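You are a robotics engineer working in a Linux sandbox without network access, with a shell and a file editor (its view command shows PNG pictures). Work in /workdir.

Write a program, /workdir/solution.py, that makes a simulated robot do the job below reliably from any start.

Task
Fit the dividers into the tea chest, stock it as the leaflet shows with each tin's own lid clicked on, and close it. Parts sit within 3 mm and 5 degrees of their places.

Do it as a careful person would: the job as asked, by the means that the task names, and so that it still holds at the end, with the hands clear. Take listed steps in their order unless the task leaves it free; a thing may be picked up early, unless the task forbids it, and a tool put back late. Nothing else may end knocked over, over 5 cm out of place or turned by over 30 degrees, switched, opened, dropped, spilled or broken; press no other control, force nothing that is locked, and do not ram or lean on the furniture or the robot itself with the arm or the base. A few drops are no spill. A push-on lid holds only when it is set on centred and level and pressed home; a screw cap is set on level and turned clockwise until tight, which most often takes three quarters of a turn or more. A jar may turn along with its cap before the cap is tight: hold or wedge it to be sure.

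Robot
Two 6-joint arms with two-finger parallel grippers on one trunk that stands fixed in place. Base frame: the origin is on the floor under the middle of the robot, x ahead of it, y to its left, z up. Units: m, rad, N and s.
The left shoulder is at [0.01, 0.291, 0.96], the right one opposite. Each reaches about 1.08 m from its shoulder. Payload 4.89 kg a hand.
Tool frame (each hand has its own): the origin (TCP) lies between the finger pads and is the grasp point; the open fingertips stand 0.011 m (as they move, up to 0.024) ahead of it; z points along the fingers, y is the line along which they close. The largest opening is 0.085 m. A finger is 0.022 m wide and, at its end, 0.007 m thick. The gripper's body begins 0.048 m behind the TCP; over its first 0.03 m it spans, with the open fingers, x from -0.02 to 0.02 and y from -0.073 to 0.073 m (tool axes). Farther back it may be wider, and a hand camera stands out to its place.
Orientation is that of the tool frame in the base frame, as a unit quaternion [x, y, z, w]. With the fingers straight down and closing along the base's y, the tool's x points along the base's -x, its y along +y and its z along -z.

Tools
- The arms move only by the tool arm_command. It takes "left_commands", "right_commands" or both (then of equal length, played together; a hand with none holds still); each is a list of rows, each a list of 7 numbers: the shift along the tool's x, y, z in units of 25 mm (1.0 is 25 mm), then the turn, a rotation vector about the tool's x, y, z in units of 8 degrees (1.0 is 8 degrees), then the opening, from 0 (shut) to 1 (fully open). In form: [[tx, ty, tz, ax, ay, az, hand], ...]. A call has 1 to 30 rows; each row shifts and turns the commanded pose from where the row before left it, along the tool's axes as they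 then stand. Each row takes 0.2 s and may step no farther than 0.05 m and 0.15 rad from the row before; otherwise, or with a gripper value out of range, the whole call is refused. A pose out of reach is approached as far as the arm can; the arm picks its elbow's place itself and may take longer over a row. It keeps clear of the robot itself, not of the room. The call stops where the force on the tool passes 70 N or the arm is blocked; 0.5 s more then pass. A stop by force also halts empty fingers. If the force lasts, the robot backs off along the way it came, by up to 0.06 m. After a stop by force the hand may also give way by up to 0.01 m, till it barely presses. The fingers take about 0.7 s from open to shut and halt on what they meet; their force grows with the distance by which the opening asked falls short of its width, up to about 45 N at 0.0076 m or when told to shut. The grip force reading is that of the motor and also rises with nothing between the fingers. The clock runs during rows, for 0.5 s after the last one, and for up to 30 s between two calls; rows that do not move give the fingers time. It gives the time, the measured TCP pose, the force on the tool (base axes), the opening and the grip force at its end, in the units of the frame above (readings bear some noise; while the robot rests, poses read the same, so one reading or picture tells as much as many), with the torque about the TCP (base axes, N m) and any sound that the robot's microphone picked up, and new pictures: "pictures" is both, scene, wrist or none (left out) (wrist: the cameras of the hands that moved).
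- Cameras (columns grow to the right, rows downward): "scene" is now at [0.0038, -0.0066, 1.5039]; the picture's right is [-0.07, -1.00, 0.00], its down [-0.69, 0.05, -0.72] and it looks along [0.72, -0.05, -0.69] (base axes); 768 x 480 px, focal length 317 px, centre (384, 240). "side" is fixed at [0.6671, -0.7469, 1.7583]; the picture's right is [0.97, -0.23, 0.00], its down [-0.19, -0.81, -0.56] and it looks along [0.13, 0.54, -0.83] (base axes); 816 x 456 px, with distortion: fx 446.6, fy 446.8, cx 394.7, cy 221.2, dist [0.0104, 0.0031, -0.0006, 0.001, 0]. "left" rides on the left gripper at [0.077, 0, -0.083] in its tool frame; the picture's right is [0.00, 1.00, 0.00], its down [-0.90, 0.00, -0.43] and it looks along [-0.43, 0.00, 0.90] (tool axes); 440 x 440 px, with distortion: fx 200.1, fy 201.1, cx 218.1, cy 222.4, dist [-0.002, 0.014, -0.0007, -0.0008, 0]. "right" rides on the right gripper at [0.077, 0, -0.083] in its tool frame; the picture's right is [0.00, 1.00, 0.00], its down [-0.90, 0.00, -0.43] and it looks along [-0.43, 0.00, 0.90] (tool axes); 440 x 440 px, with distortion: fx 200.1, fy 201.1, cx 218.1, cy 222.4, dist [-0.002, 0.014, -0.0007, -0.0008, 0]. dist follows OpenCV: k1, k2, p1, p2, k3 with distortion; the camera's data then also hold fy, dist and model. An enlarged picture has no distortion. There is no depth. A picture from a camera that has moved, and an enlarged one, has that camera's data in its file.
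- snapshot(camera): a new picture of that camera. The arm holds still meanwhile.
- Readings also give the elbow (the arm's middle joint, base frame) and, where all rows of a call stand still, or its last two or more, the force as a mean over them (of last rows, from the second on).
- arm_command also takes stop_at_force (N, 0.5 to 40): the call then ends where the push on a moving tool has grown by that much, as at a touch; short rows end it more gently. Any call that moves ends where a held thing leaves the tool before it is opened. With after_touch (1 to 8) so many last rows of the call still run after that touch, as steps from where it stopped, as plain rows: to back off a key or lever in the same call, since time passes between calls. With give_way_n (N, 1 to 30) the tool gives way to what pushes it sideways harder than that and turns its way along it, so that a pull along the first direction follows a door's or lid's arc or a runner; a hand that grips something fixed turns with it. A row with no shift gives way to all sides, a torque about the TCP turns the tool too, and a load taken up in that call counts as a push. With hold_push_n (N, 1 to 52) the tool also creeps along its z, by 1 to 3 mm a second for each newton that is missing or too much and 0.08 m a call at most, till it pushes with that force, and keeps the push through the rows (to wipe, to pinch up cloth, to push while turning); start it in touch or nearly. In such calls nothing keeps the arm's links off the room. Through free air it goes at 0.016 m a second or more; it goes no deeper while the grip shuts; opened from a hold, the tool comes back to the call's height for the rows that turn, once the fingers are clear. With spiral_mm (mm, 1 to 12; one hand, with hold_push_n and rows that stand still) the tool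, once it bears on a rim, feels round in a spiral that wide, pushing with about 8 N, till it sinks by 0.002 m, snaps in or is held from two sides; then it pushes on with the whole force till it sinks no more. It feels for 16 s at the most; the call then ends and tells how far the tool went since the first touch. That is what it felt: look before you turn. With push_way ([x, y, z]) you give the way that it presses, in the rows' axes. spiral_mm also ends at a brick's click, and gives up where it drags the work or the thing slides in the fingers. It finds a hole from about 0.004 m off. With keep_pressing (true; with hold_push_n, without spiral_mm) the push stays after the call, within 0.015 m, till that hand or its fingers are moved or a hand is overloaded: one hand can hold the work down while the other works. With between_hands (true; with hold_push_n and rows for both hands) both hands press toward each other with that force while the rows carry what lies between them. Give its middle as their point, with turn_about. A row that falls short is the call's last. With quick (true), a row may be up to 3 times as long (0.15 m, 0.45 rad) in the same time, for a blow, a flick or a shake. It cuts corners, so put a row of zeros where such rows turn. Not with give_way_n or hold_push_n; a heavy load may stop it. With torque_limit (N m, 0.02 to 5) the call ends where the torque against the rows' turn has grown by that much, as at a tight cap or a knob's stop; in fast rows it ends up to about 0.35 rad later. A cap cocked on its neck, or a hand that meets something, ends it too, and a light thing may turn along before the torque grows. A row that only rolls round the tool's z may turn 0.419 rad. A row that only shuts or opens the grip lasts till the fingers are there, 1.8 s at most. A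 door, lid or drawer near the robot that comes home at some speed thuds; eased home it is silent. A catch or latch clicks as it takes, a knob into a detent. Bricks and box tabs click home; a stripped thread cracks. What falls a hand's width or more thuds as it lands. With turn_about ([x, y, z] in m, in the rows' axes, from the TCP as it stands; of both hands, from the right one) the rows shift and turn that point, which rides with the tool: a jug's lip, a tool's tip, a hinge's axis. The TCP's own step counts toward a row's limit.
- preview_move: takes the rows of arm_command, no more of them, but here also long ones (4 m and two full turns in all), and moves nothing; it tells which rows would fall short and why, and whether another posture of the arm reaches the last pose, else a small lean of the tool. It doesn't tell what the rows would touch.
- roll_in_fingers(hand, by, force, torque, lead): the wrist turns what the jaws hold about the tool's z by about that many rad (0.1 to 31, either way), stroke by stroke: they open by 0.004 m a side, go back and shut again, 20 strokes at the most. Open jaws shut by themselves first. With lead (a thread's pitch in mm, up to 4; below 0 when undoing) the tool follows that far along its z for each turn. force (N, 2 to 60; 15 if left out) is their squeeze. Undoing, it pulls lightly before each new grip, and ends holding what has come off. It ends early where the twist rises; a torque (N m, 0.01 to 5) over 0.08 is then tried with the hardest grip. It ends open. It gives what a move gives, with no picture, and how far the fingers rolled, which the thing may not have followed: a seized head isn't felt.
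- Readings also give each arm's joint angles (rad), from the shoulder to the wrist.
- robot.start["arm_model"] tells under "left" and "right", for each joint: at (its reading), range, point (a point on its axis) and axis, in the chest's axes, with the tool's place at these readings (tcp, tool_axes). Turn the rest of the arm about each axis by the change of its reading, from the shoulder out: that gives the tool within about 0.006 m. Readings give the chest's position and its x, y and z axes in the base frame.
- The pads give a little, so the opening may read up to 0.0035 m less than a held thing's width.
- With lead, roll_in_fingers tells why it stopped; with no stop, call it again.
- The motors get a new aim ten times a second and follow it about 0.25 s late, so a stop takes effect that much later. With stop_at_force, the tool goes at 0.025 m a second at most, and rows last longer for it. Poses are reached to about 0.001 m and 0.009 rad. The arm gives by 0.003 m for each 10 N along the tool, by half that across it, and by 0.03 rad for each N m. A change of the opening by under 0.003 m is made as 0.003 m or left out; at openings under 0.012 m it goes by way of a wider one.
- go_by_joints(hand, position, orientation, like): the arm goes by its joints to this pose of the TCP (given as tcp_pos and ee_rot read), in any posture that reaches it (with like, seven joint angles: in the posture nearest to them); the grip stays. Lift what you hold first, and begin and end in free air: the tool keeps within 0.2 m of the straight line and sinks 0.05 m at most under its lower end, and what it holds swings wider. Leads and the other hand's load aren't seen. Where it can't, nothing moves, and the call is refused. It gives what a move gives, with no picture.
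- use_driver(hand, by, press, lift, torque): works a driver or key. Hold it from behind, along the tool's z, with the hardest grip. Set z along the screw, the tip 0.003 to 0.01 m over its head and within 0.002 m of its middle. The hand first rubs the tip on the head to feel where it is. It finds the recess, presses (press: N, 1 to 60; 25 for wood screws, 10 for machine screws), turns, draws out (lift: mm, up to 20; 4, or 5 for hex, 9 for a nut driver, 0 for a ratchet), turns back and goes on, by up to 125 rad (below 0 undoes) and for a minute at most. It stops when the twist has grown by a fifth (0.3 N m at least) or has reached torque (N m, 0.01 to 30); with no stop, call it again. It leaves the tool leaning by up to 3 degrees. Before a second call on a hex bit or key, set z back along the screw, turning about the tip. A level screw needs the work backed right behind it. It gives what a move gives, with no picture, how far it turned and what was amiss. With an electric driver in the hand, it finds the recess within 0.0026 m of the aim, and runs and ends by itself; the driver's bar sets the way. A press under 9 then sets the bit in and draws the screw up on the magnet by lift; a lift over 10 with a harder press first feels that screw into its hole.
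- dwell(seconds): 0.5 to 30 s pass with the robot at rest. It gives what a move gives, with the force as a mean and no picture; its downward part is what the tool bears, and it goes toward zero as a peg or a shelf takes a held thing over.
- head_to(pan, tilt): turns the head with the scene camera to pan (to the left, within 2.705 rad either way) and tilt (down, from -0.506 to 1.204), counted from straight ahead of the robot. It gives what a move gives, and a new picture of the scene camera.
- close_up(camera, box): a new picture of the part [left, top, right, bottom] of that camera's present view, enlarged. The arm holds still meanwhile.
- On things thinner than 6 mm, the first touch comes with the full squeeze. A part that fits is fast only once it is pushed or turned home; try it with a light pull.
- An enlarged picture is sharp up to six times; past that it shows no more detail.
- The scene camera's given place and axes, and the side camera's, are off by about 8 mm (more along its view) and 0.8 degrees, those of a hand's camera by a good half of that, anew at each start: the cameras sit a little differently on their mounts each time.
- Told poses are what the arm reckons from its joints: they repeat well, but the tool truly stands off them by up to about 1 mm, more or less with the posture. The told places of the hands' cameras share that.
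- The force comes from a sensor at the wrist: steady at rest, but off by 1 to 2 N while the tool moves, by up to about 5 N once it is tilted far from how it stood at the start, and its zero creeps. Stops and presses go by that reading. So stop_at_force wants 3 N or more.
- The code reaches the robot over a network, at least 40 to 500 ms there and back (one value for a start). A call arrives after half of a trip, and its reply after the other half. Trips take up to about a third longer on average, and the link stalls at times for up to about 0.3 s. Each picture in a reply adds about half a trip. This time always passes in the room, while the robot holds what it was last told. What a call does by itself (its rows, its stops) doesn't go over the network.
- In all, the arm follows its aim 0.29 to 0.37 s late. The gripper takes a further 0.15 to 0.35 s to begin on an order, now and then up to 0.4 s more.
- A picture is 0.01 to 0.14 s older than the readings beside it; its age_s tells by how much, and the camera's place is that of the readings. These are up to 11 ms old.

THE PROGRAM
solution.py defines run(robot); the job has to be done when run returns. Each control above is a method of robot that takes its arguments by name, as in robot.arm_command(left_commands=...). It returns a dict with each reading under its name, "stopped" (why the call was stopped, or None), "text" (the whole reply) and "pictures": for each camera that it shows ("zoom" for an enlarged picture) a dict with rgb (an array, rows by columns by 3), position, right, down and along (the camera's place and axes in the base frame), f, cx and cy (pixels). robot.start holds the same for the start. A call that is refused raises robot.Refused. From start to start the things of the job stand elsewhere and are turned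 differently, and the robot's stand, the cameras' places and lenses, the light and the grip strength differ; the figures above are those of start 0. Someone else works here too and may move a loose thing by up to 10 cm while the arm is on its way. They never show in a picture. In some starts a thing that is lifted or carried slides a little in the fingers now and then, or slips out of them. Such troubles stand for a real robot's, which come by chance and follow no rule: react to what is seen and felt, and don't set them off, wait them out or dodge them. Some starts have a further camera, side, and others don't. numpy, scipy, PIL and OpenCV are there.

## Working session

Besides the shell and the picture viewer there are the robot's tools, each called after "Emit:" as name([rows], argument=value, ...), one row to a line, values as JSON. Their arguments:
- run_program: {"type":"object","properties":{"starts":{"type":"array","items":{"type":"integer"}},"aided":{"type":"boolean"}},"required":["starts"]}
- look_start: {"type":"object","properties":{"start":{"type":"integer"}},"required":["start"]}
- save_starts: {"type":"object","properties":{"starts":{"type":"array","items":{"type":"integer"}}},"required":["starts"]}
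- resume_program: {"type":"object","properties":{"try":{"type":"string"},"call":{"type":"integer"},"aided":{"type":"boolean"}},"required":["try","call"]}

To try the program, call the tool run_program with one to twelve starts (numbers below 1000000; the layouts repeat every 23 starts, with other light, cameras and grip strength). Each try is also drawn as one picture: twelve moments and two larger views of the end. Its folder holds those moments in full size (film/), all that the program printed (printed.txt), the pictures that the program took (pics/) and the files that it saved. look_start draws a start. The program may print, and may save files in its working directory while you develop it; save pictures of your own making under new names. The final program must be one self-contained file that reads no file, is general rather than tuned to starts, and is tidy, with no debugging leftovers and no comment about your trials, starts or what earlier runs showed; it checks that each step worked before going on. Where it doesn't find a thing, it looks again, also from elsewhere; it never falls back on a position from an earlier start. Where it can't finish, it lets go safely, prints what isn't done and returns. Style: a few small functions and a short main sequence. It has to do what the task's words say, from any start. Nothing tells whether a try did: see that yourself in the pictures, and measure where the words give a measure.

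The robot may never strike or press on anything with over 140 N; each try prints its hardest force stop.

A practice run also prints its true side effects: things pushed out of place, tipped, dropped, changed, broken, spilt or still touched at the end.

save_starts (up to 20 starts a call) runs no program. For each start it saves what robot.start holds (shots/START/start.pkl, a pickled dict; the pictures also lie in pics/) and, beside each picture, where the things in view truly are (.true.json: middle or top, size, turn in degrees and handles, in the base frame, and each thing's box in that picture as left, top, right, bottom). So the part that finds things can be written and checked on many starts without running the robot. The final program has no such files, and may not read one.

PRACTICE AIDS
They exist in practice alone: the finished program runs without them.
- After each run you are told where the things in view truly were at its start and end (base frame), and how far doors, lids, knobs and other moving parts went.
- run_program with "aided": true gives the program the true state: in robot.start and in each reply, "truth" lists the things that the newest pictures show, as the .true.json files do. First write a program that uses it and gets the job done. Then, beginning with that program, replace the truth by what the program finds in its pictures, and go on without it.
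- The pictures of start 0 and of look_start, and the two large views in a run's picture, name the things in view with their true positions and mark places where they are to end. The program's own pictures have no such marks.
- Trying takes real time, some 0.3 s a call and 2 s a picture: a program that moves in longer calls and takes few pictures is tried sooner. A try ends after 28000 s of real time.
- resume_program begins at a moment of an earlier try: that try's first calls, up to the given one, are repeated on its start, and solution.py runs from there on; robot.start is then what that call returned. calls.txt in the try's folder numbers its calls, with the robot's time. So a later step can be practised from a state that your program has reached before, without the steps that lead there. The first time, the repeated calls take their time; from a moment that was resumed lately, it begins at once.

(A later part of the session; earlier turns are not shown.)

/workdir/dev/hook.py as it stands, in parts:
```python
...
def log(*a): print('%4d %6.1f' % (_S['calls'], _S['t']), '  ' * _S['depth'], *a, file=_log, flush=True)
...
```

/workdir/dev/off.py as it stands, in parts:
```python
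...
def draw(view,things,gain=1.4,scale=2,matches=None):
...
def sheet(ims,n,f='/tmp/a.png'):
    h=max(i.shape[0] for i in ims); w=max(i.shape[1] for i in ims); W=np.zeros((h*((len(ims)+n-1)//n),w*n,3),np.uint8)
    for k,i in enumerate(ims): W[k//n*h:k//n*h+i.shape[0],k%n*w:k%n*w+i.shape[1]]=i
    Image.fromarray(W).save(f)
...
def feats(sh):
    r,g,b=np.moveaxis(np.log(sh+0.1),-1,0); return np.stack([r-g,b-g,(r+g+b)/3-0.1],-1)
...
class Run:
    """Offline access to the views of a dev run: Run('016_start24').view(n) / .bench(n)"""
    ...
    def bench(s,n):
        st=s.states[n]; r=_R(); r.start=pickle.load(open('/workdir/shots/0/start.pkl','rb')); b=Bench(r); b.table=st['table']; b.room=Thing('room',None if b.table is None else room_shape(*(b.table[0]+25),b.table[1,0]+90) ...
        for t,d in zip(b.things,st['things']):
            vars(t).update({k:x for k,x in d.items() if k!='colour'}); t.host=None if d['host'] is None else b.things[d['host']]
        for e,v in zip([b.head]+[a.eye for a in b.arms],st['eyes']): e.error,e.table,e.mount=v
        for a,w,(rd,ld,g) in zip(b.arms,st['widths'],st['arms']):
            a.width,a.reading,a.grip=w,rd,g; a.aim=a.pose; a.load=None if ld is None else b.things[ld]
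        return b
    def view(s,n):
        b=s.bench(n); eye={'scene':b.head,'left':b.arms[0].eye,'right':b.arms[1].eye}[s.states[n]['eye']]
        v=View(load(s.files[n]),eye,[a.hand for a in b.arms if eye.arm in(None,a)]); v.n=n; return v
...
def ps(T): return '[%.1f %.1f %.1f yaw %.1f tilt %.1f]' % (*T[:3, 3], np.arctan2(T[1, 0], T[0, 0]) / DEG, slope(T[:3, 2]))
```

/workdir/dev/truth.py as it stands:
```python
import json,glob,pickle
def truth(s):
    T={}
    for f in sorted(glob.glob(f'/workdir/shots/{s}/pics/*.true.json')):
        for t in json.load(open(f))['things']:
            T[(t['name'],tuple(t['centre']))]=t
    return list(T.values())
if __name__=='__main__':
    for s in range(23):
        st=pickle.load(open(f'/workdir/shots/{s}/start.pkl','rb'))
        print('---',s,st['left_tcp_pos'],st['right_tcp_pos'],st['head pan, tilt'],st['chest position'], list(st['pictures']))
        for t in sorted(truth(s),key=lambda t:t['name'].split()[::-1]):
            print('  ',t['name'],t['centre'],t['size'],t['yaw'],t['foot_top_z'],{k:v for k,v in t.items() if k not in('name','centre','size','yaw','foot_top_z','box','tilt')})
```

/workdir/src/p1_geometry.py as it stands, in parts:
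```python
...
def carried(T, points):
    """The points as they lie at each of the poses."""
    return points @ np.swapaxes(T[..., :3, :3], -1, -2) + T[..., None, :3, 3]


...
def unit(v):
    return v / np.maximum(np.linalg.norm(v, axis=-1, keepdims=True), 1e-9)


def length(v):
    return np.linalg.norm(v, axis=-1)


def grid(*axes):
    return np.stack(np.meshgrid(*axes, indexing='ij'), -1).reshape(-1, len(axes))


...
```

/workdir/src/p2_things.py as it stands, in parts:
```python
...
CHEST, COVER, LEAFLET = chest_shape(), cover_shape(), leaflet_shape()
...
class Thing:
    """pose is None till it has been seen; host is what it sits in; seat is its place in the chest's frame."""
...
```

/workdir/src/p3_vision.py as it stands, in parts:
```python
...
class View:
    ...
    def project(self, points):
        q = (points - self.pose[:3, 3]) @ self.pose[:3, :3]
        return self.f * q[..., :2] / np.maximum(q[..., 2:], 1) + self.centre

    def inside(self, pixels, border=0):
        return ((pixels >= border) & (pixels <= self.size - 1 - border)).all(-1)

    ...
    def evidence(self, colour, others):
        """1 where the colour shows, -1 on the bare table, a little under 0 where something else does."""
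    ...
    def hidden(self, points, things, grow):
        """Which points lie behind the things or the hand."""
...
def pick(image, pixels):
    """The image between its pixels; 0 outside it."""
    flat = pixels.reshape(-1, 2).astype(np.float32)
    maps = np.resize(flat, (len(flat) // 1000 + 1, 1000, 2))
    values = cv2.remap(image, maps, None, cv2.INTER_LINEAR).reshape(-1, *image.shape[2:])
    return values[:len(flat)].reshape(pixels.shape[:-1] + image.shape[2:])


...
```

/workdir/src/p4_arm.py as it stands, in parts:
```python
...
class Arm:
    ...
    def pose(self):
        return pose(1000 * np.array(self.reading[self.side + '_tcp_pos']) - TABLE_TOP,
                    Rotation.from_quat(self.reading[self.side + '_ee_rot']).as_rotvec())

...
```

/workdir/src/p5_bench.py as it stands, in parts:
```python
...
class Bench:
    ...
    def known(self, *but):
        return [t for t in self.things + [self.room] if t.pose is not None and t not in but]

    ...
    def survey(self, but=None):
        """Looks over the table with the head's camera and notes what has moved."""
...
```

Emit:
run_program(starts=[47,48,49,50,51,52,53,54], aided=true)

```text
start 47: the program ran to its end; ended at 1642 s after 698 calls; force stops 0; side effects: wc long on the floor; picture: runs/019_start47/film.png
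truly, at the start (base frame, m): tea chest middle [0.873, 0.135, 0.777], turned 78.0 degrees; long divider middle [0.75, 0.462, 0.768], turned -99.0 degrees; short divider middle [0.65, 0.478, 0.768], turned -99.0 degrees; short divider middle [0.683, 0.473, 0.768], turned -99.0 degrees; short divider middle [0.717, 0.467, 0.768], turned -99.0 degrees; red tea tin middle [0.714, 0.256, 0.768], turned -137.0 degrees; green tea tin middle [1.022, -0.103, 0.768], turned 112.0 degrees; blue tea tin middle [0.618, -0.144, 0.768], turned -84.0 degrees; yellow tea tin middle [0.744, -0.162, 0.768], turned 151.0 degrees; teal tea bag carton middle [0.707, -0.068, 0.77], turned -54.0 degrees; white tea bag carton middle [0.634, 0.123, 0.77], turned -61.0 degrees; purple tea bag carton middle [0.727, 0.02, 0.77], turned 109.0 degrees; orange tea bag carton middle [1.036, -0.226, 0.77], turned -73.0 degrees; tea chest lid middle [0.894, 0.439, 0.757], turned -88.0 degrees; red tin lid middle [0.778, -0.261, 0.745], turned 141.0 degrees; green tin lid middle [0.733, 0.177, 0.745], turned 93.0 degrees
truly, at the end (base frame, m): tea chest middle [0.873, 0.135, 0.777], turned 78.0 degrees; long divider middle [0.502, -0.289, 0.002], turned -148.0 degrees; short divider middle [0.65, 0.478, 0.768], turned -99.0 degrees; short divider middle [0.683, 0.473, 0.768], turned -99.0 degrees; short divider middle [0.86, 0.078, 0.77], turned -13.0 degrees; red tea tin middle [0.714, 0.256, 0.768], turned -137.0 degrees; green tea tin middle [1.022, -0.103, 0.768], turned 112.0 degrees; blue tea tin middle [0.618, -0.144, 0.768], turned -84.0 degrees; yellow tea tin middle [0.744, -0.162, 0.768], turned 151.0 degrees; teal tea bag carton middle [0.707, -0.068, 0.77], turned -54.0 degrees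; white tea bag carton middle [0.634, 0.123, 0.77], turned -61.0 degrees; purple tea bag carton middle [0.727, 0.02, 0.77], turned 109.0 degrees; orange tea bag carton middle [1.036, -0.226, 0.77], turned -73.0 degrees; tea chest lid middle [0.894, 0.439, 0.757], turned -88.0 degrees; red tin lid middle [0.778, -0.261, 0.745], turned 141.0 degrees; green tin lid middle [0.733, 0.177, 0.745], turned 93.0 degrees

start 48: the program ran to its end; ended at 562 s after 229 calls; force stops 0; side effects: none; picture: runs/019_start48/film.png
truly, at the start (base frame, m): tea chest middle [0.736, 0.057, 0.777], turned 138.0 degrees; long divider middle [0.724, 0.38, 0.768], turned -90.0 degrees; short divider middle [0.622, 0.38, 0.768], turned -90.0 degrees; short divider middle [0.656, 0.38, 0.768], turned -90.0 degrees; short divider middle [0.69, 0.38, 0.768], turned -90.0 degrees; red tea tin middle [0.792, -0.286, 0.768], turned 88.0 degrees; green tea tin middle [0.968, -0.044, 0.768], turned -124.0 degrees; blue tea tin middle [0.868, -0.388, 0.768], turned 11.0 degrees; yellow tea tin middle [0.907, -0.149, 0.768], turned 168.0 degrees; teal tea bag carton middle [0.701, -0.311, 0.77], turned -61.0 degrees; white tea bag carton middle [0.645, -0.21, 0.77], turned -155.0 degrees; purple tea bag carton middle [0.769, -0.15, 0.77], turned -54.0 degrees; orange tea bag carton middle [0.71, -0.447, 0.77], turned -173.0 degrees; tea chest lid middle [0.874, 0.447, 0.757], turned -73.0 degrees; red tin lid middle [0.829, -0.474, 0.745], turned 58.0 degrees; green tin lid middle [0.96, 0.121, 0.745], turned -13.0 degrees
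truly, at the end (base frame, m): tea chest middle [0.761, 0.008, 0.777], turned 138.0 degrees; long divider middle [0.762, 0.008, 0.77], turned 138.0 degrees; short divider middle [0.804, -0.031, 0.77], turned 48.0 degrees; short divider middle [0.656, 0.38, 0.768], turned -90.0 degrees; short divider middle [0.69, 0.38, 0.768], turned -90.0 degrees; red tea tin middle [0.792, -0.286, 0.768], turned 88.0 degrees; green tea tin middle [0.968, -0.044, 0.768], turned -124.0 degrees; blue tea tin middle [0.868, -0.388, 0.768], turned 11.0 degrees; yellow tea tin middle [0.907, -0.149, 0.768], turned 168.0 degrees; teal tea bag carton middle [0.701, -0.311, 0.77], turned -61.0 degrees; white tea bag carton middle [0.645, -0.21, 0.77], turned -155.0 degrees; purple tea bag carton middle [0.769, -0.15, 0.77], turned -54.0 degrees; orange tea bag carton middle [0.71, -0.447, 0.77], turned -173.0 degrees; tea chest lid middle [0.874, 0.447, 0.757], turned -73.0 degrees; red tin lid middle [0.829, -0.474, 0.745], turned 58.0 degrees; green tin lid middle [0.96, 0.121, 0.745], turned -13.0 degrees

start 49: the program ran to its end; ended at 1515 s after 593 calls; force stops 0; side effects: wc long on the floor; picture: runs/019_start49/film.png
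truly, at the start (base frame, m): tea chest middle [0.741, 0.222, 0.777], turned 82.0 degrees; long divider middle [0.775, 0.537, 0.768], turned -90.0 degrees; short divider middle [0.673, 0.538, 0.768], turned -90.0 degrees; short divider middle [0.707, 0.537, 0.768], turned -90.0 degrees; short divider middle [0.741, 0.537, 0.768], turned -90.0 degrees; red tea tin middle [0.678, -0.019, 0.768], turned 33.0 degrees; green tea tin middle [0.9, -0.154, 0.768], turned -1.0 degrees; blue tea tin middle [0.659, -0.3, 0.768], turned 145.0 degrees; yellow tea tin middle [0.797, -0.213, 0.768], turned 102.0 degrees; teal tea bag carton middle [0.85, 0.027, 0.77], turned 169.0 degrees; white tea bag carton middle [0.609, -0.119, 0.77], turned 100.0 degrees; purple tea bag carton middle [0.819, -0.339, 0.77], turned 55.0 degrees; orange tea bag carton middle [0.767, -0.087, 0.77], turned 82.0 degrees; tea chest lid middle [0.983, 0.546, 0.757], turned 17.0 degrees; red tin lid middle [0.992, -0.265, 0.745], turned 76.0 degrees; green tin lid middle [0.891, 0.241, 0.745], turned 17.0 degrees
truly, at the end (base frame, m): tea chest middle [0.741, 0.222, 0.777], turned 82.0 degrees; long divider middle [0.501, 0.54, 0.002], turned 88.0 degrees; short divider middle [0.673, 0.538, 0.768], turned -91.0 degrees; short divider middle [0.707, 0.537, 0.768], turned -91.0 degrees; short divider middle [0.69, -0.178, 0.742], turned -49.0 degrees; red tea tin middle [0.678, -0.019, 0.768], turned 33.0 degrees; green tea tin middle [0.9, -0.154, 0.768], turned -1.0 degrees; blue tea tin middle [0.659, -0.3, 0.768], turned 145.0 degrees; yellow tea tin middle [0.797, -0.213, 0.768], turned 102.0 degrees; teal tea bag carton middle [0.85, 0.027, 0.77], turned 169.0 degrees; white tea bag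 carton middle [0.609, -0.119, 0.77], turned 100.0 degrees; purple tea bag carton middle [0.819, -0.339, 0.77], turned 55.0 degrees; orange tea bag carton middle [0.767, -0.087, 0.77], turned 82.0 degrees; tea chest lid middle [0.983, 0.546, 0.757], turned 17.0 degrees; red tin lid middle [0.992, -0.265, 0.745], turned 76.0 degrees; green tin lid middle [0.891, 0.241, 0.745], turned 17.0 degrees
<run_path>.NoRoom: no way for the left arm

start 50: the program ran to its end; ended at 1265 s after 556 calls; force stops 0; side effects: none; picture: runs/019_start50/film.png
truly, at the start (base frame, m): tea chest middle [0.854, 0.027, 0.777], turned -98.0 degrees; long divider middle [0.795, 0.342, 0.768], turned -91.0 degrees; short divider middle [0.693, 0.344, 0.768], turned -91.0 degrees; short divider middle [0.727, 0.344, 0.768], turned -91.0 degrees; short divider middle [0.761, 0.343, 0.768], turned -91.0 degrees; red tea tin middle [0.636, -0.367, 0.768], turned 73.0 degrees; green tea tin middle [0.806, -0.372, 0.768], turned 163.0 degrees; blue tea tin middle [0.878, -0.466, 0.768], turned 4.0 degrees; yellow tea tin middle [0.708, -0.452, 0.768], turned 24.0 degrees; teal tea bag carton middle [0.908, -0.186, 0.77], turned -67.0 degrees; white tea bag carton middle [1.025, -0.273, 0.77], turned -22.0 degrees; purple tea bag carton middle [0.72, -0.256, 0.77], turned -85.0 degrees; orange tea bag carton middle [0.731, -0.164, 0.77], turned 23.0 degrees; tea chest lid middle [0.959, 0.43, 0.757], turned 95.0 degrees; red tin lid middle [0.899, -0.268, 0.745], turned 114.0 degrees; green tin lid middle [0.688, 0.067, 0.745], turned 57.0 degrees
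truly, at the end (base frame, m): tea chest middle [0.854, 0.027, 0.777], turned -98.0 degrees; long divider middle [0.795, 0.342, 0.768], turned -91.0 degrees; short divider middle [0.693, 0.344, 0.768], turned -91.0 degrees; short divider middle [0.727, 0.344, 0.768], turned -91.0 degrees; short divider middle [0.761, 0.343, 0.768], turned -91.0 degrees; red tea tin middle [0.636, -0.367, 0.768], turned 73.0 degrees; green tea tin middle [0.872, -0.061, 0.776], turned -172.0 degrees; blue tea tin middle [0.878, -0.466, 0.768], turned 4.0 degrees; yellow tea tin middle [0.708, -0.452, 0.768], turned 24.0 degrees; teal tea bag carton middle [0.822, 0.001, 0.778], turned 173.0 degrees; white tea bag carton middle [1.025, -0.273, 0.77], turned -22.0 degrees; purple tea bag carton middle [0.72, -0.256, 0.77], turned -85.0 degrees; orange tea bag carton middle [0.739, 0.18, 0.77], turned 30.0 degrees; tea chest lid middle [0.959, 0.43, 0.757], turned 95.0 degrees; red tin lid middle [0.899, -0.268, 0.745], turned 114.0 degrees; green tin lid middle [0.872, -0.065, 0.809], turned 177.0 degrees

start 51: the program ran to its end; ended at 281 s after 104 calls; force stops 0; side effects: none; picture: runs/019_start51/film.png
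truly, at the start (base frame, m): tea chest middle [0.803, 0.196, 0.777], turned -91.0 degrees; long divider middle [0.739, 0.469, 0.768], turned -101.0 degrees; short divider middle [0.638, 0.488, 0.768], turned -101.0 degrees; short divider middle [0.672, 0.482, 0.768], turned -101.0 degrees; short divider middle [0.705, 0.475, 0.768], turned -101.0 degrees; red tea tin middle [0.654, 0.293, 0.768], turned 131.0 degrees; green tea tin middle [0.786, 0.015, 0.768], turned -126.0 degrees; blue tea tin middle [0.77, -0.304, 0.768], turned -65.0 degrees; yellow tea tin middle [0.659, -0.287, 0.768], turned -106.0 degrees; teal tea bag carton middle [0.921, 0.091, 0.77], turned 25.0 degrees; white tea bag carton middle [0.717, -0.091, 0.77], turned 179.0 degrees; purple tea bag carton middle [0.955, -0.196, 0.77], turned 121.0 degrees; orange tea bag carton middle [0.627, -0.13, 0.77], turned 144.0 degrees; tea chest lid middle [0.909, 0.486, 0.757], turned -100.0 degrees; red tin lid middle [0.991, -0.287, 0.745], turned -143.0 degrees; green tin lid middle [0.93, -0.005, 0.745], turned -104.0 degrees
truly, at the end (base frame, m): tea chest middle [0.803, 0.196, 0.777], turned -91.0 degrees; long divider middle [0.739, 0.469, 0.768], turned -101.0 degrees; short divider middle [0.638, 0.488, 0.768], turned -101.0 degrees; short divider middle [0.672, 0.482, 0.768], turned -101.0 degrees; short divider middle [0.705, 0.475, 0.768], turned -101.0 degrees; red tea tin middle [0.654, 0.293, 0.768], turned 131.0 degrees; green tea tin middle [0.786, 0.015, 0.768], turned -126.0 degrees; blue tea tin middle [0.77, -0.304, 0.768], turned -65.0 degrees; yellow tea tin middle [0.659, -0.287, 0.768], turned -106.0 degrees; teal tea bag carton middle [0.921, 0.091, 0.77], turned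 25.0 degrees; white tea bag carton middle [0.717, -0.091, 0.77], turned 179.0 degrees; purple tea bag carton middle [0.955, -0.196, 0.77], turned 121.0 degrees; orange tea bag carton middle [0.627, -0.13, 0.77], turned 144.0 degrees; tea chest lid middle [0.909, 0.486, 0.757], turned -100.0 degrees; red tin lid middle [0.991, -0.287, 0.745], turned -143.0 degrees; green tin lid middle [0.93, -0.005, 0.745], turned -104.0 degrees
<run_path>.Trouble: the leaflet is nowhere to be seen

start 52: the program ran to its end; ended at 1692 s after 732 calls; force stops 0; side effects: none; picture: runs/019_start52/film.png
truly, at the start (base frame, m): tea chest middle [0.837, 0.113, 0.777], turned 148.0 degrees; long divider middle [0.793, 0.427, 0.768], turned -99.0 degrees; short divider middle [0.692, 0.443, 0.768], turned -99.0 degrees; short divider middle [0.726, 0.438, 0.768], turned -99.0 degrees; short divider middle [0.759, 0.432, 0.768], turned -99.0 degrees; red tea tin middle [0.627, -0.132, 0.768], turned -93.0 degrees; green tea tin middle [0.617, -0.25, 0.768], turned -133.0 degrees; blue tea tin middle [1.021, -0.185, 0.768], turned -31.0 degrees; yellow tea tin middle [0.75, -0.264, 0.768], turned 107.0 degrees; teal tea bag carton middle [1.036, -0.107, 0.77], turned -83.0 degrees; white tea bag carton middle [0.906, -0.303, 0.77], turned 35.0 degrees; purple tea bag carton middle [0.7, -0.064, 0.77], turned -8.0 degrees; orange tea bag carton middle [0.685, -0.41, 0.77], turned -117.0 degrees; tea chest lid middle [0.932, 0.448, 0.757], turned -76.0 degrees; red tin lid middle [0.945, -0.417, 0.745], turned -54.0 degrees; green tin lid middle [0.704, -0.158, 0.745], turned -68.0 degrees
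truly, at the end (base frame, m): tea chest middle [0.836, 0.113, 0.777], turned 148.0 degrees; long divider middle [0.793, 0.43, 0.768], turned -100.0 degrees; short divider middle [0.692, 0.443, 0.768], turned -99.0 degrees; short divider middle [0.726, 0.438, 0.768], turned -99.0 degrees; short divider middle [0.759, 0.432, 0.768], turned -99.0 degrees; red tea tin middle [0.627, -0.132, 0.768], turned -93.0 degrees; green tea tin middle [0.746, 0.135, 0.776], turned -111.0 degrees; blue tea tin middle [1.021, -0.185, 0.768], turned -31.0 degrees; yellow tea tin middle [0.75, -0.264, 0.768], turned 107.0 degrees; teal tea bag carton middle [0.828, 0.153, 0.778], turned -123.0 degrees; white tea bag carton middle [0.906, -0.303, 0.77], turned 35.0 degrees; purple tea bag carton middle [0.7, -0.064, 0.77], turned -8.0 degrees; orange tea bag carton middle [0.685, -0.41, 0.77], turned -117.0 degrees; tea chest lid middle [0.932, 0.448, 0.757], turned -76.0 degrees; red tin lid middle [0.945, -0.417, 0.745], turned -54.0 degrees; green tin lid middle [0.746, 0.136, 0.809], turned 175.0 degrees

start 53: the program ran to its end; ended at 1993 s after 1043 calls; force stops 0; side effects: none; picture: runs/019_start53/film.png
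truly, at the start (base frame, m): tea chest middle [0.723, 0.16, 0.777], turned 10.0 degrees; long divider middle [0.73, 0.485, 0.768], turned -83.0 degrees; short divider middle [0.628, 0.473, 0.768], turned -83.0 degrees; short divider middle [0.662, 0.477, 0.768], turned -83.0 degrees; short divider middle [0.696, 0.481, 0.768], turned -83.0 degrees; red tea tin middle [0.951, -0.211, 0.768], turned 89.0 degrees; green tea tin middle [0.852, -0.042, 0.768], turned -128.0 degrees; blue tea tin middle [0.648, -0.227, 0.768], turned 149.0 degrees; yellow tea tin middle [0.795, -0.143, 0.768], turned -69.0 degrees; teal tea bag carton middle [0.726, 0.014, 0.77], turned 26.0 degrees; white tea bag carton middle [0.684, -0.069, 0.77], turned -60.0 degrees; purple tea bag carton middle [0.731, -0.303, 0.77], turned -8.0 degrees; orange tea bag carton middle [0.979, -0.093, 0.77], turned -35.0 degrees; tea chest lid middle [0.876, 0.444, 0.757], turned -91.0 degrees; red tin lid middle [0.964, -0.304, 0.745], turned 15.0 degrees; green tin lid middle [0.904, 0.253, 0.745], turned 80.0 degrees
truly, at the end (base frame, m): tea chest middle [0.724, 0.16, 0.777], turned 10.0 degrees; long divider middle [0.73, 0.485, 0.768], turned -83.0 degrees; short divider middle [0.628, 0.473, 0.768], turned -83.0 degrees; short divider middle [0.662, 0.477, 0.768], turned -83.0 degrees; short divider middle [0.696, 0.481, 0.768], turned -83.0 degrees; red tea tin middle [0.951, -0.211, 0.768], turned 89.0 degrees; green tea tin middle [0.852, -0.042, 0.768], turned -128.0 degrees; blue tea tin middle [0.648, -0.227, 0.768], turned 149.0 degrees; yellow tea tin middle [0.766, 0.175, 0.776], turned -109.0 degrees; teal tea bag carton middle [0.726, 0.014, 0.77], turned 26.0 degrees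; white tea bag carton middle [0.684, -0.069, 0.77], turned -60.0 degrees; purple tea bag carton middle [0.816, 0.146, 0.778], turned 10.0 degrees; orange tea bag carton middle [0.979, -0.093, 0.77], turned -35.0 degrees; tea chest lid middle [0.876, 0.444, 0.757], turned -91.0 degrees; red tin lid middle [0.964, -0.304, 0.745], turned 15.0 degrees; green tin lid middle [0.904, 0.253, 0.745], turned 80.0 degrees

start 54: the program ran to its end; ended at 266 s after 103 calls; force stops 0; side effects: none; picture: runs/019_start54/film.png
truly, at the start (base frame, m): tea chest middle [0.824, 0.111, 0.777], turned -93.0 degrees; long divider middle [0.723, 0.406, 0.768], turned -90.0 degrees; short divider middle [0.621, 0.405, 0.768], turned -90.0 degrees; short divider middle [0.655, 0.405, 0.768], turned -90.0 degrees; short divider middle [0.689, 0.406, 0.768], turned -90.0 degrees; red tea tin middle [0.955, -0.153, 0.768], turned -14.0 degrees; green tea tin middle [0.771, -0.382, 0.768], turned -112.0 degrees; blue tea tin middle [0.642, -0.163, 0.768], turned -112.0 degrees; yellow tea tin middle [0.674, -0.283, 0.768], turned -102.0 degrees; teal tea bag carton middle [0.684, 0.147, 0.77], turned 8.0 degrees; white tea bag carton middle [0.669, -0.405, 0.77], turned -133.0 degrees; purple tea bag carton middle [0.953, -0.243, 0.77], turned -13.0 degrees; orange tea bag carton middle [0.852, -0.157, 0.77], turned -67.0 degrees; tea chest lid middle [0.887, 0.431, 0.757], turned -178.0 degrees; red tin lid middle [0.768, -0.181, 0.745], turned 70.0 degrees; green tin lid middle [0.7, 0.004, 0.745], turned 73.0 degrees
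truly, at the end (base frame, m): tea chest middle [0.824, 0.111, 0.777], turned -93.0 degrees; long divider middle [0.723, 0.406, 0.768], turned -90.0 degrees; short divider middle [0.621, 0.405, 0.768], turned -90.0 degrees; short divider middle [0.655, 0.405, 0.768], turned -90.0 degrees; short divider middle [0.689, 0.406, 0.768], turned -90.0 degrees; red tea tin middle [0.955, -0.153, 0.768], turned -14.0 degrees; green tea tin middle [0.771, -0.382, 0.768], turned -112.0 degrees; blue tea tin middle [0.642, -0.163, 0.768], turned -112.0 degrees; yellow tea tin middle [0.674, -0.283, 0.768], turned -102.0 degrees; teal tea bag carton middle [0.684, 0.147, 0.77], turned 8.0 degrees; white tea bag carton middle [0.669, -0.405, 0.77], turned -133.0 degrees; purple tea bag carton middle [0.953, -0.243, 0.77], turned -13.0 degrees; orange tea bag carton middle [0.852, -0.157, 0.77], turned -67.0 degrees; tea chest lid middle [0.887, 0.431, 0.757], turned -178.0 degrees; red tin lid middle [0.768, -0.181, 0.745], turned 70.0 degrees; green tin lid middle [0.7, 0.004, 0.745], turned 73.0 degrees
<run_path>.Trouble: the leaflet is nowhere to be seen
```

```bash
cd /workdir; sort -k2 -n /tmp/mem.log | tail -2; grep -hE 'DRILL|END' runs/019*/log.txt | sed -E 's/ +/ /g' | cut -c1-90; cat > /tmp/n.py <<'E'
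exec(open('/workdir/dev/off.py').read())
_s=sighting
def sighting(t,T,*a,**k):
    r=_s(t,T,*a,**k)
    if t.name=='leaflet': print(ps(T),ps(r.pose),'%.2f %.2f'%(r.fill,r.edges)); L.append(Thing('l',LEAFLET,'x',r.pose))
    return r
ims=[]
for name in ('019_start51','019_start54'):
    L=[]; r=Run(name); b=r.bench(1); v=r.view(1); b.park=lambda but=None:0; b.look=lambda e,p:v; b.survey(); print(b.table)
    ims+=[draw(v,L,scale=1),np.uint8(np.dstack([(v.evidence('paper',[])+1)*127]*3))]
sheet(ims,2)
E
python3 /tmp/n.py
```

```text
bash: line 261: setsid: command not found
 34 68.9 DRILL topple long divider
 56 156.5 DRILL OK
 630 1470.3 DRILL FAILED the long divider could not be fitted
 633 1478.3 DRILL topple short divider 1
 654 1545.5 DRILL OK
 695 1631.8 DRILL OK
 698 1642.3 END cpu 361 pics 295
 62 143.7 DRILL topple long divider
 82 215.4 DRILL OK
 108 272.4 DRILL OK
 108 272.4 DRILL topple short divider 1
 129 327.9 DRILL OK
 226 553.7 DRILL OK
 229 561.9 END cpu 145 pics 89
 34 72.2 DRILL topple long divider
 96 260.4 DRILL FAILED the long divider is nowhere to be seen
 571 1457.7 DRILL FAILED the long divider could not be fitted
 574 1466.3 DRILL topple short divider 1
 587 1505.7 DRILL FAILED no way for the left arm
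 589 1508.8 DRILL FAILED no way for the left arm
 593 1515.1 END cpu 280 pics 246
 34 71.3 DRILL topple green tea tin
 63 169.4 DRILL OK
 106 276.2 DRILL OK
 106 276.2 DRILL topple green tin lid
 147 378.2 DRILL OK
 449 1008.4 DRILL FAILED the green tin lid could not be fitted
 452 1015.3 DRILL topple teal tea bag carton
 490 1111.2 DRILL OK
 553 1256.5 DRILL OK
 556 1264.7 END cpu 242 pics 181
 104 280.5 END cpu 75 pics 50
 34 75.4 DRILL topple green tea tin
 65 183.8 DRILL OK
 106 304.6 DRILL OK
 106 304.6 DRILL topple green tin lid
 156 450.5 DRILL OK
 617 1399.1 DRILL FAILED the green tin lid could not be fitted
 620 1407.7 DRILL topple teal tea bag carton
 645 1476.6 DRILL OK
 729 1682.7 DRILL OK
 732 1692.0 END cpu 391 pics 305
 37 87.0 DRILL topple yellow tea tin
 55 151.5 DRILL FAILED the yellow tea tin is not where it was
 117 293.6 DRILL OK
 117 293.6 DRILL topple yellow tin lid
 159 407.9 DRILL OK
 961 1817.5 DRILL FAILED the yellow tin lid could not be fitted
 964 1826.9 DRILL topple purple tea bag carton
 991 1891.5 DRILL OK
1040 1983.4 DRILL OK
1043 1992.5 END cpu 599 pics 509
 103 265.5 END cpu 75 pics 50
[935.9 -23.1 0.0 yaw -93.1 tilt 0.0] [933.8 -24.9 0.0 yaw -93.9 tilt 0.0] 0.45 0.11
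[935.9 -23.1 0.0 yaw -93.1 tilt 0.0] [971.0 -17.7 0.0 yaw -96.1 tilt 0.0] 0.43 0.16
[940.2 -156.7 0.0 yaw -80.9 tilt 0.0] [938.5 -150.2 0.0 yaw -81.9 tilt 0.0] 0.42 0.10
[940.2 -156.7 0.0 yaw -80.9 tilt 0.0] [1007.2 -138.7 0.0 yaw -80.1 tilt 0.0] 0.34 0.23
[936.1 -23.0 0.0 yaw -93.0 tilt 0.0] [934.2 -24.8 0.0 yaw -93.8 tilt 0.0] 0.45 0.11
[936.1 -23.0 0.0 yaw -93.0 tilt 0.0] [843.4 -63.4 0.0 yaw -93.3 tilt 0.0] 0.17 0.19
[[ 578.15 -401.58]
 [ 940.62  700.  ]]
[850.1 443.6 0.0 yaw -62.7 tilt 0.0] [857.1 444.9 0.0 yaw -63.3 tilt 0.0] 0.31 0.05
[850.1 443.6 0.0 yaw -62.7 tilt 0.0] [734.5 470.2 0.0 yaw -75.3 tilt 0.0] 0.14 0.10
[850.1 443.8 0.0 yaw -65.4 tilt 0.0] [857.2 445.8 0.0 yaw -64.9 tilt 0.0] 0.32 0.04
[850.1 443.8 0.0 yaw -65.4 tilt 0.0] [729.1 452.8 0.0 yaw -65.9 tilt 0.0] 0.13 0.09
[850.1 506.6 0.0 yaw -44.0 tilt 0.0] [849.1 502.8 0.0 yaw -43.7 tilt 0.0] 0.26 0.12
[850.1 506.6 0.0 yaw -44.0 tilt 0.0] [840.9 506.8 0.0 yaw -43.6 tilt 0.0] 0.23 0.12
[[ 541.36 -416.33]
 [ 850.13  700.  ]]
```

View /tmp/a.png

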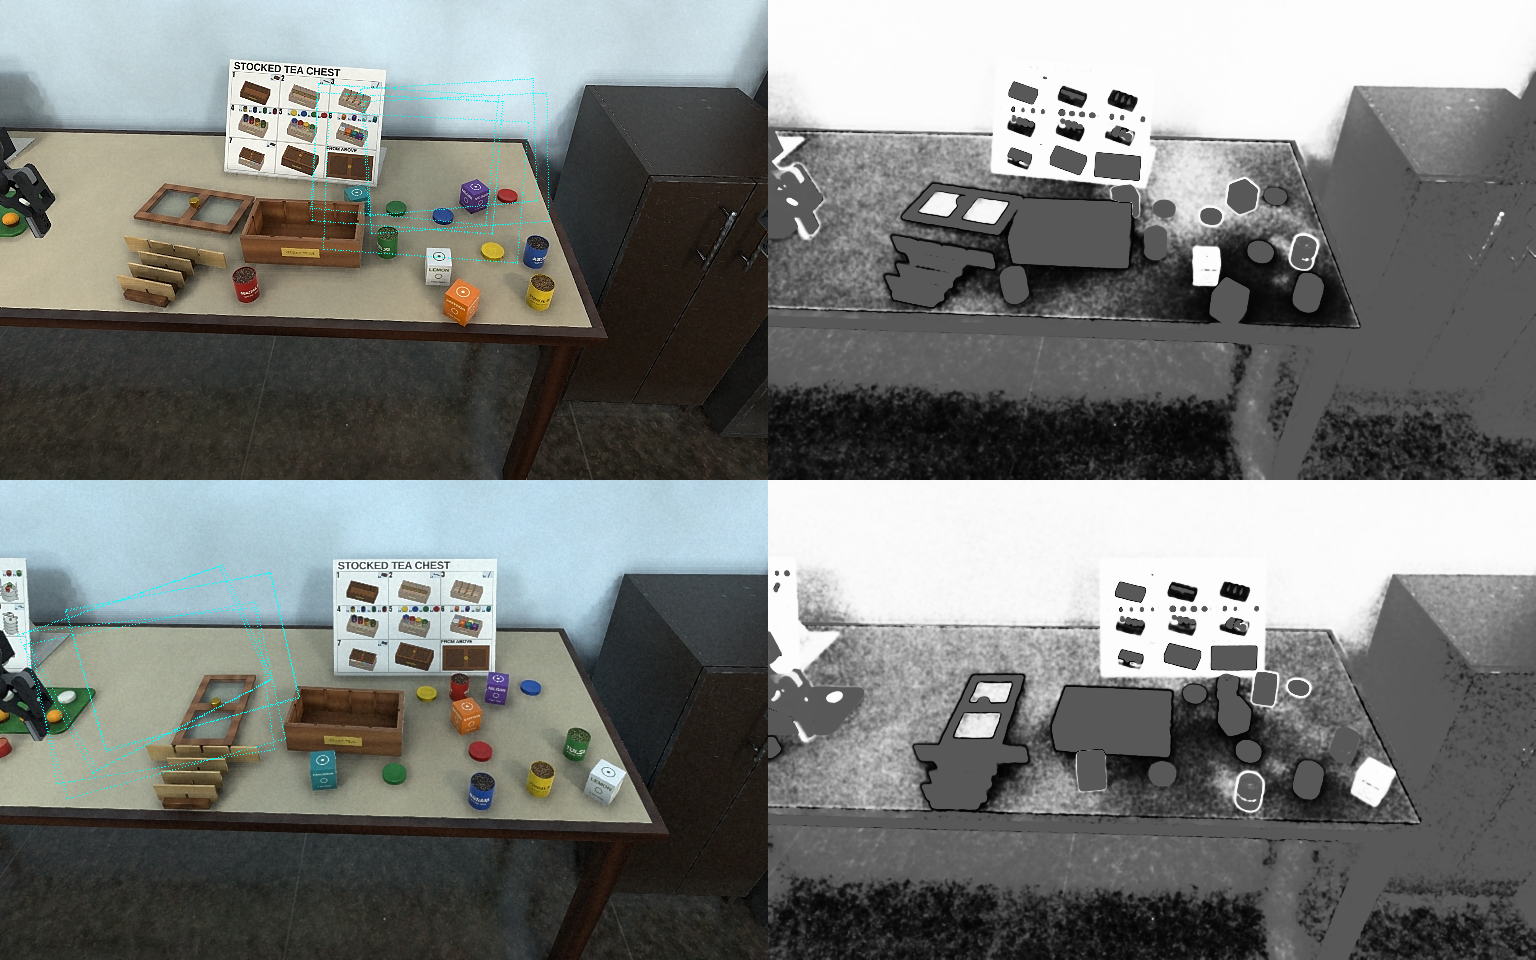

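```bash
cd /workdir; cat > /tmp/n.py <<'E'
exec(open('/workdir/dev/off.py').read())
def mode(px):
    L=np.log(px+5); F=lambda L: np.column_stack([L[:,0]-L[:,1],L[:,2]-L[:,1],L.mean(1)/4])
    f=F(L); c=np.median(f,0)
    for w in (0.1,0.06,0.05,0.05,0.05): k=np.exp(-0.5*(length(f-c)/w)**2); c=k@f/k.sum()
    return k@px/k.sum()
for d in sorted(glob.glob('/workdir/runs/01[679]*')):
    if d[-11:] in('016_start26','016_start32','016_start34','016_start46'): continue
    r=Run(d.split('/')[-1]); v=r.view(0); b=r.bench(15); s=int(d[-2:])
    g=grid(np.arange(640,1000,8),np.arange(-400,500,8),[0]); g=g[v.inside(v.project(g))]; px=pick(v.rgb,v.project(g)); m=mode(px)
    g=grid(np.arange(660,1200,8),np.arange(-400,600,8),[0]); v2=r.view(15); g=g[~v2.hidden(g,b.known(),10)&v2.inside(v2.project(g))]
    bare=pick(cv2.GaussianBlur(v2.rgb,(0,0),1),v2.project(g)); f=feats(bare/m)
    t=b.cartons['white']; w=''
    if t.pose is not None:
        P=carried(t.pose,t.shape.skin*(0.85)+0.15*t.shape.skin*(abs(unit(t.shape.areas))>.5)); N=unit(t.shape.areas)@t.pose[:3,:3].T; vis=(N*unit(v2.pose[:3,3]-P)).sum(1)>.25
        ff=feats(pick(cv2.GaussianBlur(v2.rgb,(0,0),1),v2.project(P))/m); w='top %s side %s'%(np.median(ff[vis&(N[:,2]>.5)],0),np.median(ff[vis&(N[:,2]<.5)],0))
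    print(s,'old/mode',feats(v.eye.table/m),'b-g pct',np.percentile(f[:,1],[5,50,95]),'r-g',np.percentile(f[:,0],[5,95]),w)
E
python3 /tmp/n.py
```

```text
24 old/mode [ 0.02  0.01 -0.13] b-g pct [-0.    0.01  0.31] r-g [-0.37  0.  ] top [ 0.   0.  -2.4] side [ 0.   0.  -2.4]
29 old/mode [ 0.01  0.01 -0.09] b-g pct [-0.01  0.01  0.02] r-g [-0.03  0.02] top [ 0.   0.  -2.4] side [ 0.   0.  -2.4]
26 old/mode [ 0.03  0.   -0.11] b-g pct [-0.02  0.    0.07] r-g [-0.03  0.05] top [-0.07  0.12  0.52] side [-0.04  0.1   0.24]
32 old/mode [ 0.03 -0.   -0.13] b-g pct [-0.01  0.    0.02] r-g [-0.02  0.02] 
34 old/mode [ 0.02 -0.   -0.12] b-g pct [-0.01  0.    0.02] r-g [-0.02  0.02] top [-0.06  0.11  0.43] side [-0.06  0.1   0.27]
37 old/mode [ 0.02  0.01 -0.11] b-g pct [-0.02  0.    0.02] r-g [-0.03  0.02] top [-0.09  0.14  0.38] side [-0.06  0.1   0.08]
42 old/mode [ 0.01  0.01 -0.1 ] b-g pct [-0.01  0.    0.01] r-g [-0.02  0.02] top [-0.09  0.14  0.33] side [-0.05  0.08  0.09]
46 old/mode [ 0.   -0.01 -0.15] b-g pct [-0.01  0.01  0.02] r-g [-0.02  0.02] top [-0.05  0.11  0.3 ] side [-0.06  0.11  0.28]
47 old/mode [ 0.01  0.01 -0.14] b-g pct [-0.01  0.    0.02] r-g [-0.03  0.02] top [-0.09  0.14  0.37] side [-0.06  0.11  0.07]
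48 old/mode [ 0.02  0.   -0.14] b-g pct [-0.13  0.    0.12] r-g [-0.04  0.19] top [ 0.01 -0.01  0.03] side [ 0.08  0.   -0.94]
49 old/mode [ 0.03  0.01 -0.11] b-g pct [-0.02  0.01  0.04] r-g [-0.03  0.05] top [-0.08  0.13  0.51] side [-0.06  0.12  0.35]
50 old/mode [ 0.03 -0.01 -0.15] b-g pct [-0.03  0.01  0.04] r-g [-0.04  0.04] top [-0.02  0.02  0.13] side [-0.01  0.02  0.07]
51 old/mode [ 0.03 -0.02 -0.14] b-g pct [-0.02  0.    0.12] r-g [-0.03  0.15] top [-0.1   0.14  0.42] side [-0.03  0.08  0.12]
52 old/mode [ 0.    0.01 -0.08] b-g pct [-0.02  0.    0.02] r-g [-0.03  0.02] top [-0.07  0.13  0.41] side [-0.06  0.1   0.14]
53 old/mode [ 0.02  0.01 -0.12] b-g pct [-0.02  0.01  0.02] r-g [-0.    0.04] top [-0.07  0.14  0.56] side [-0.07  0.11  0.02]
54 old/mode [ 0.06 -0.01 -0.17] b-g pct [-0.21 -0.    0.01] r-g [-0.03  0.04] 
```

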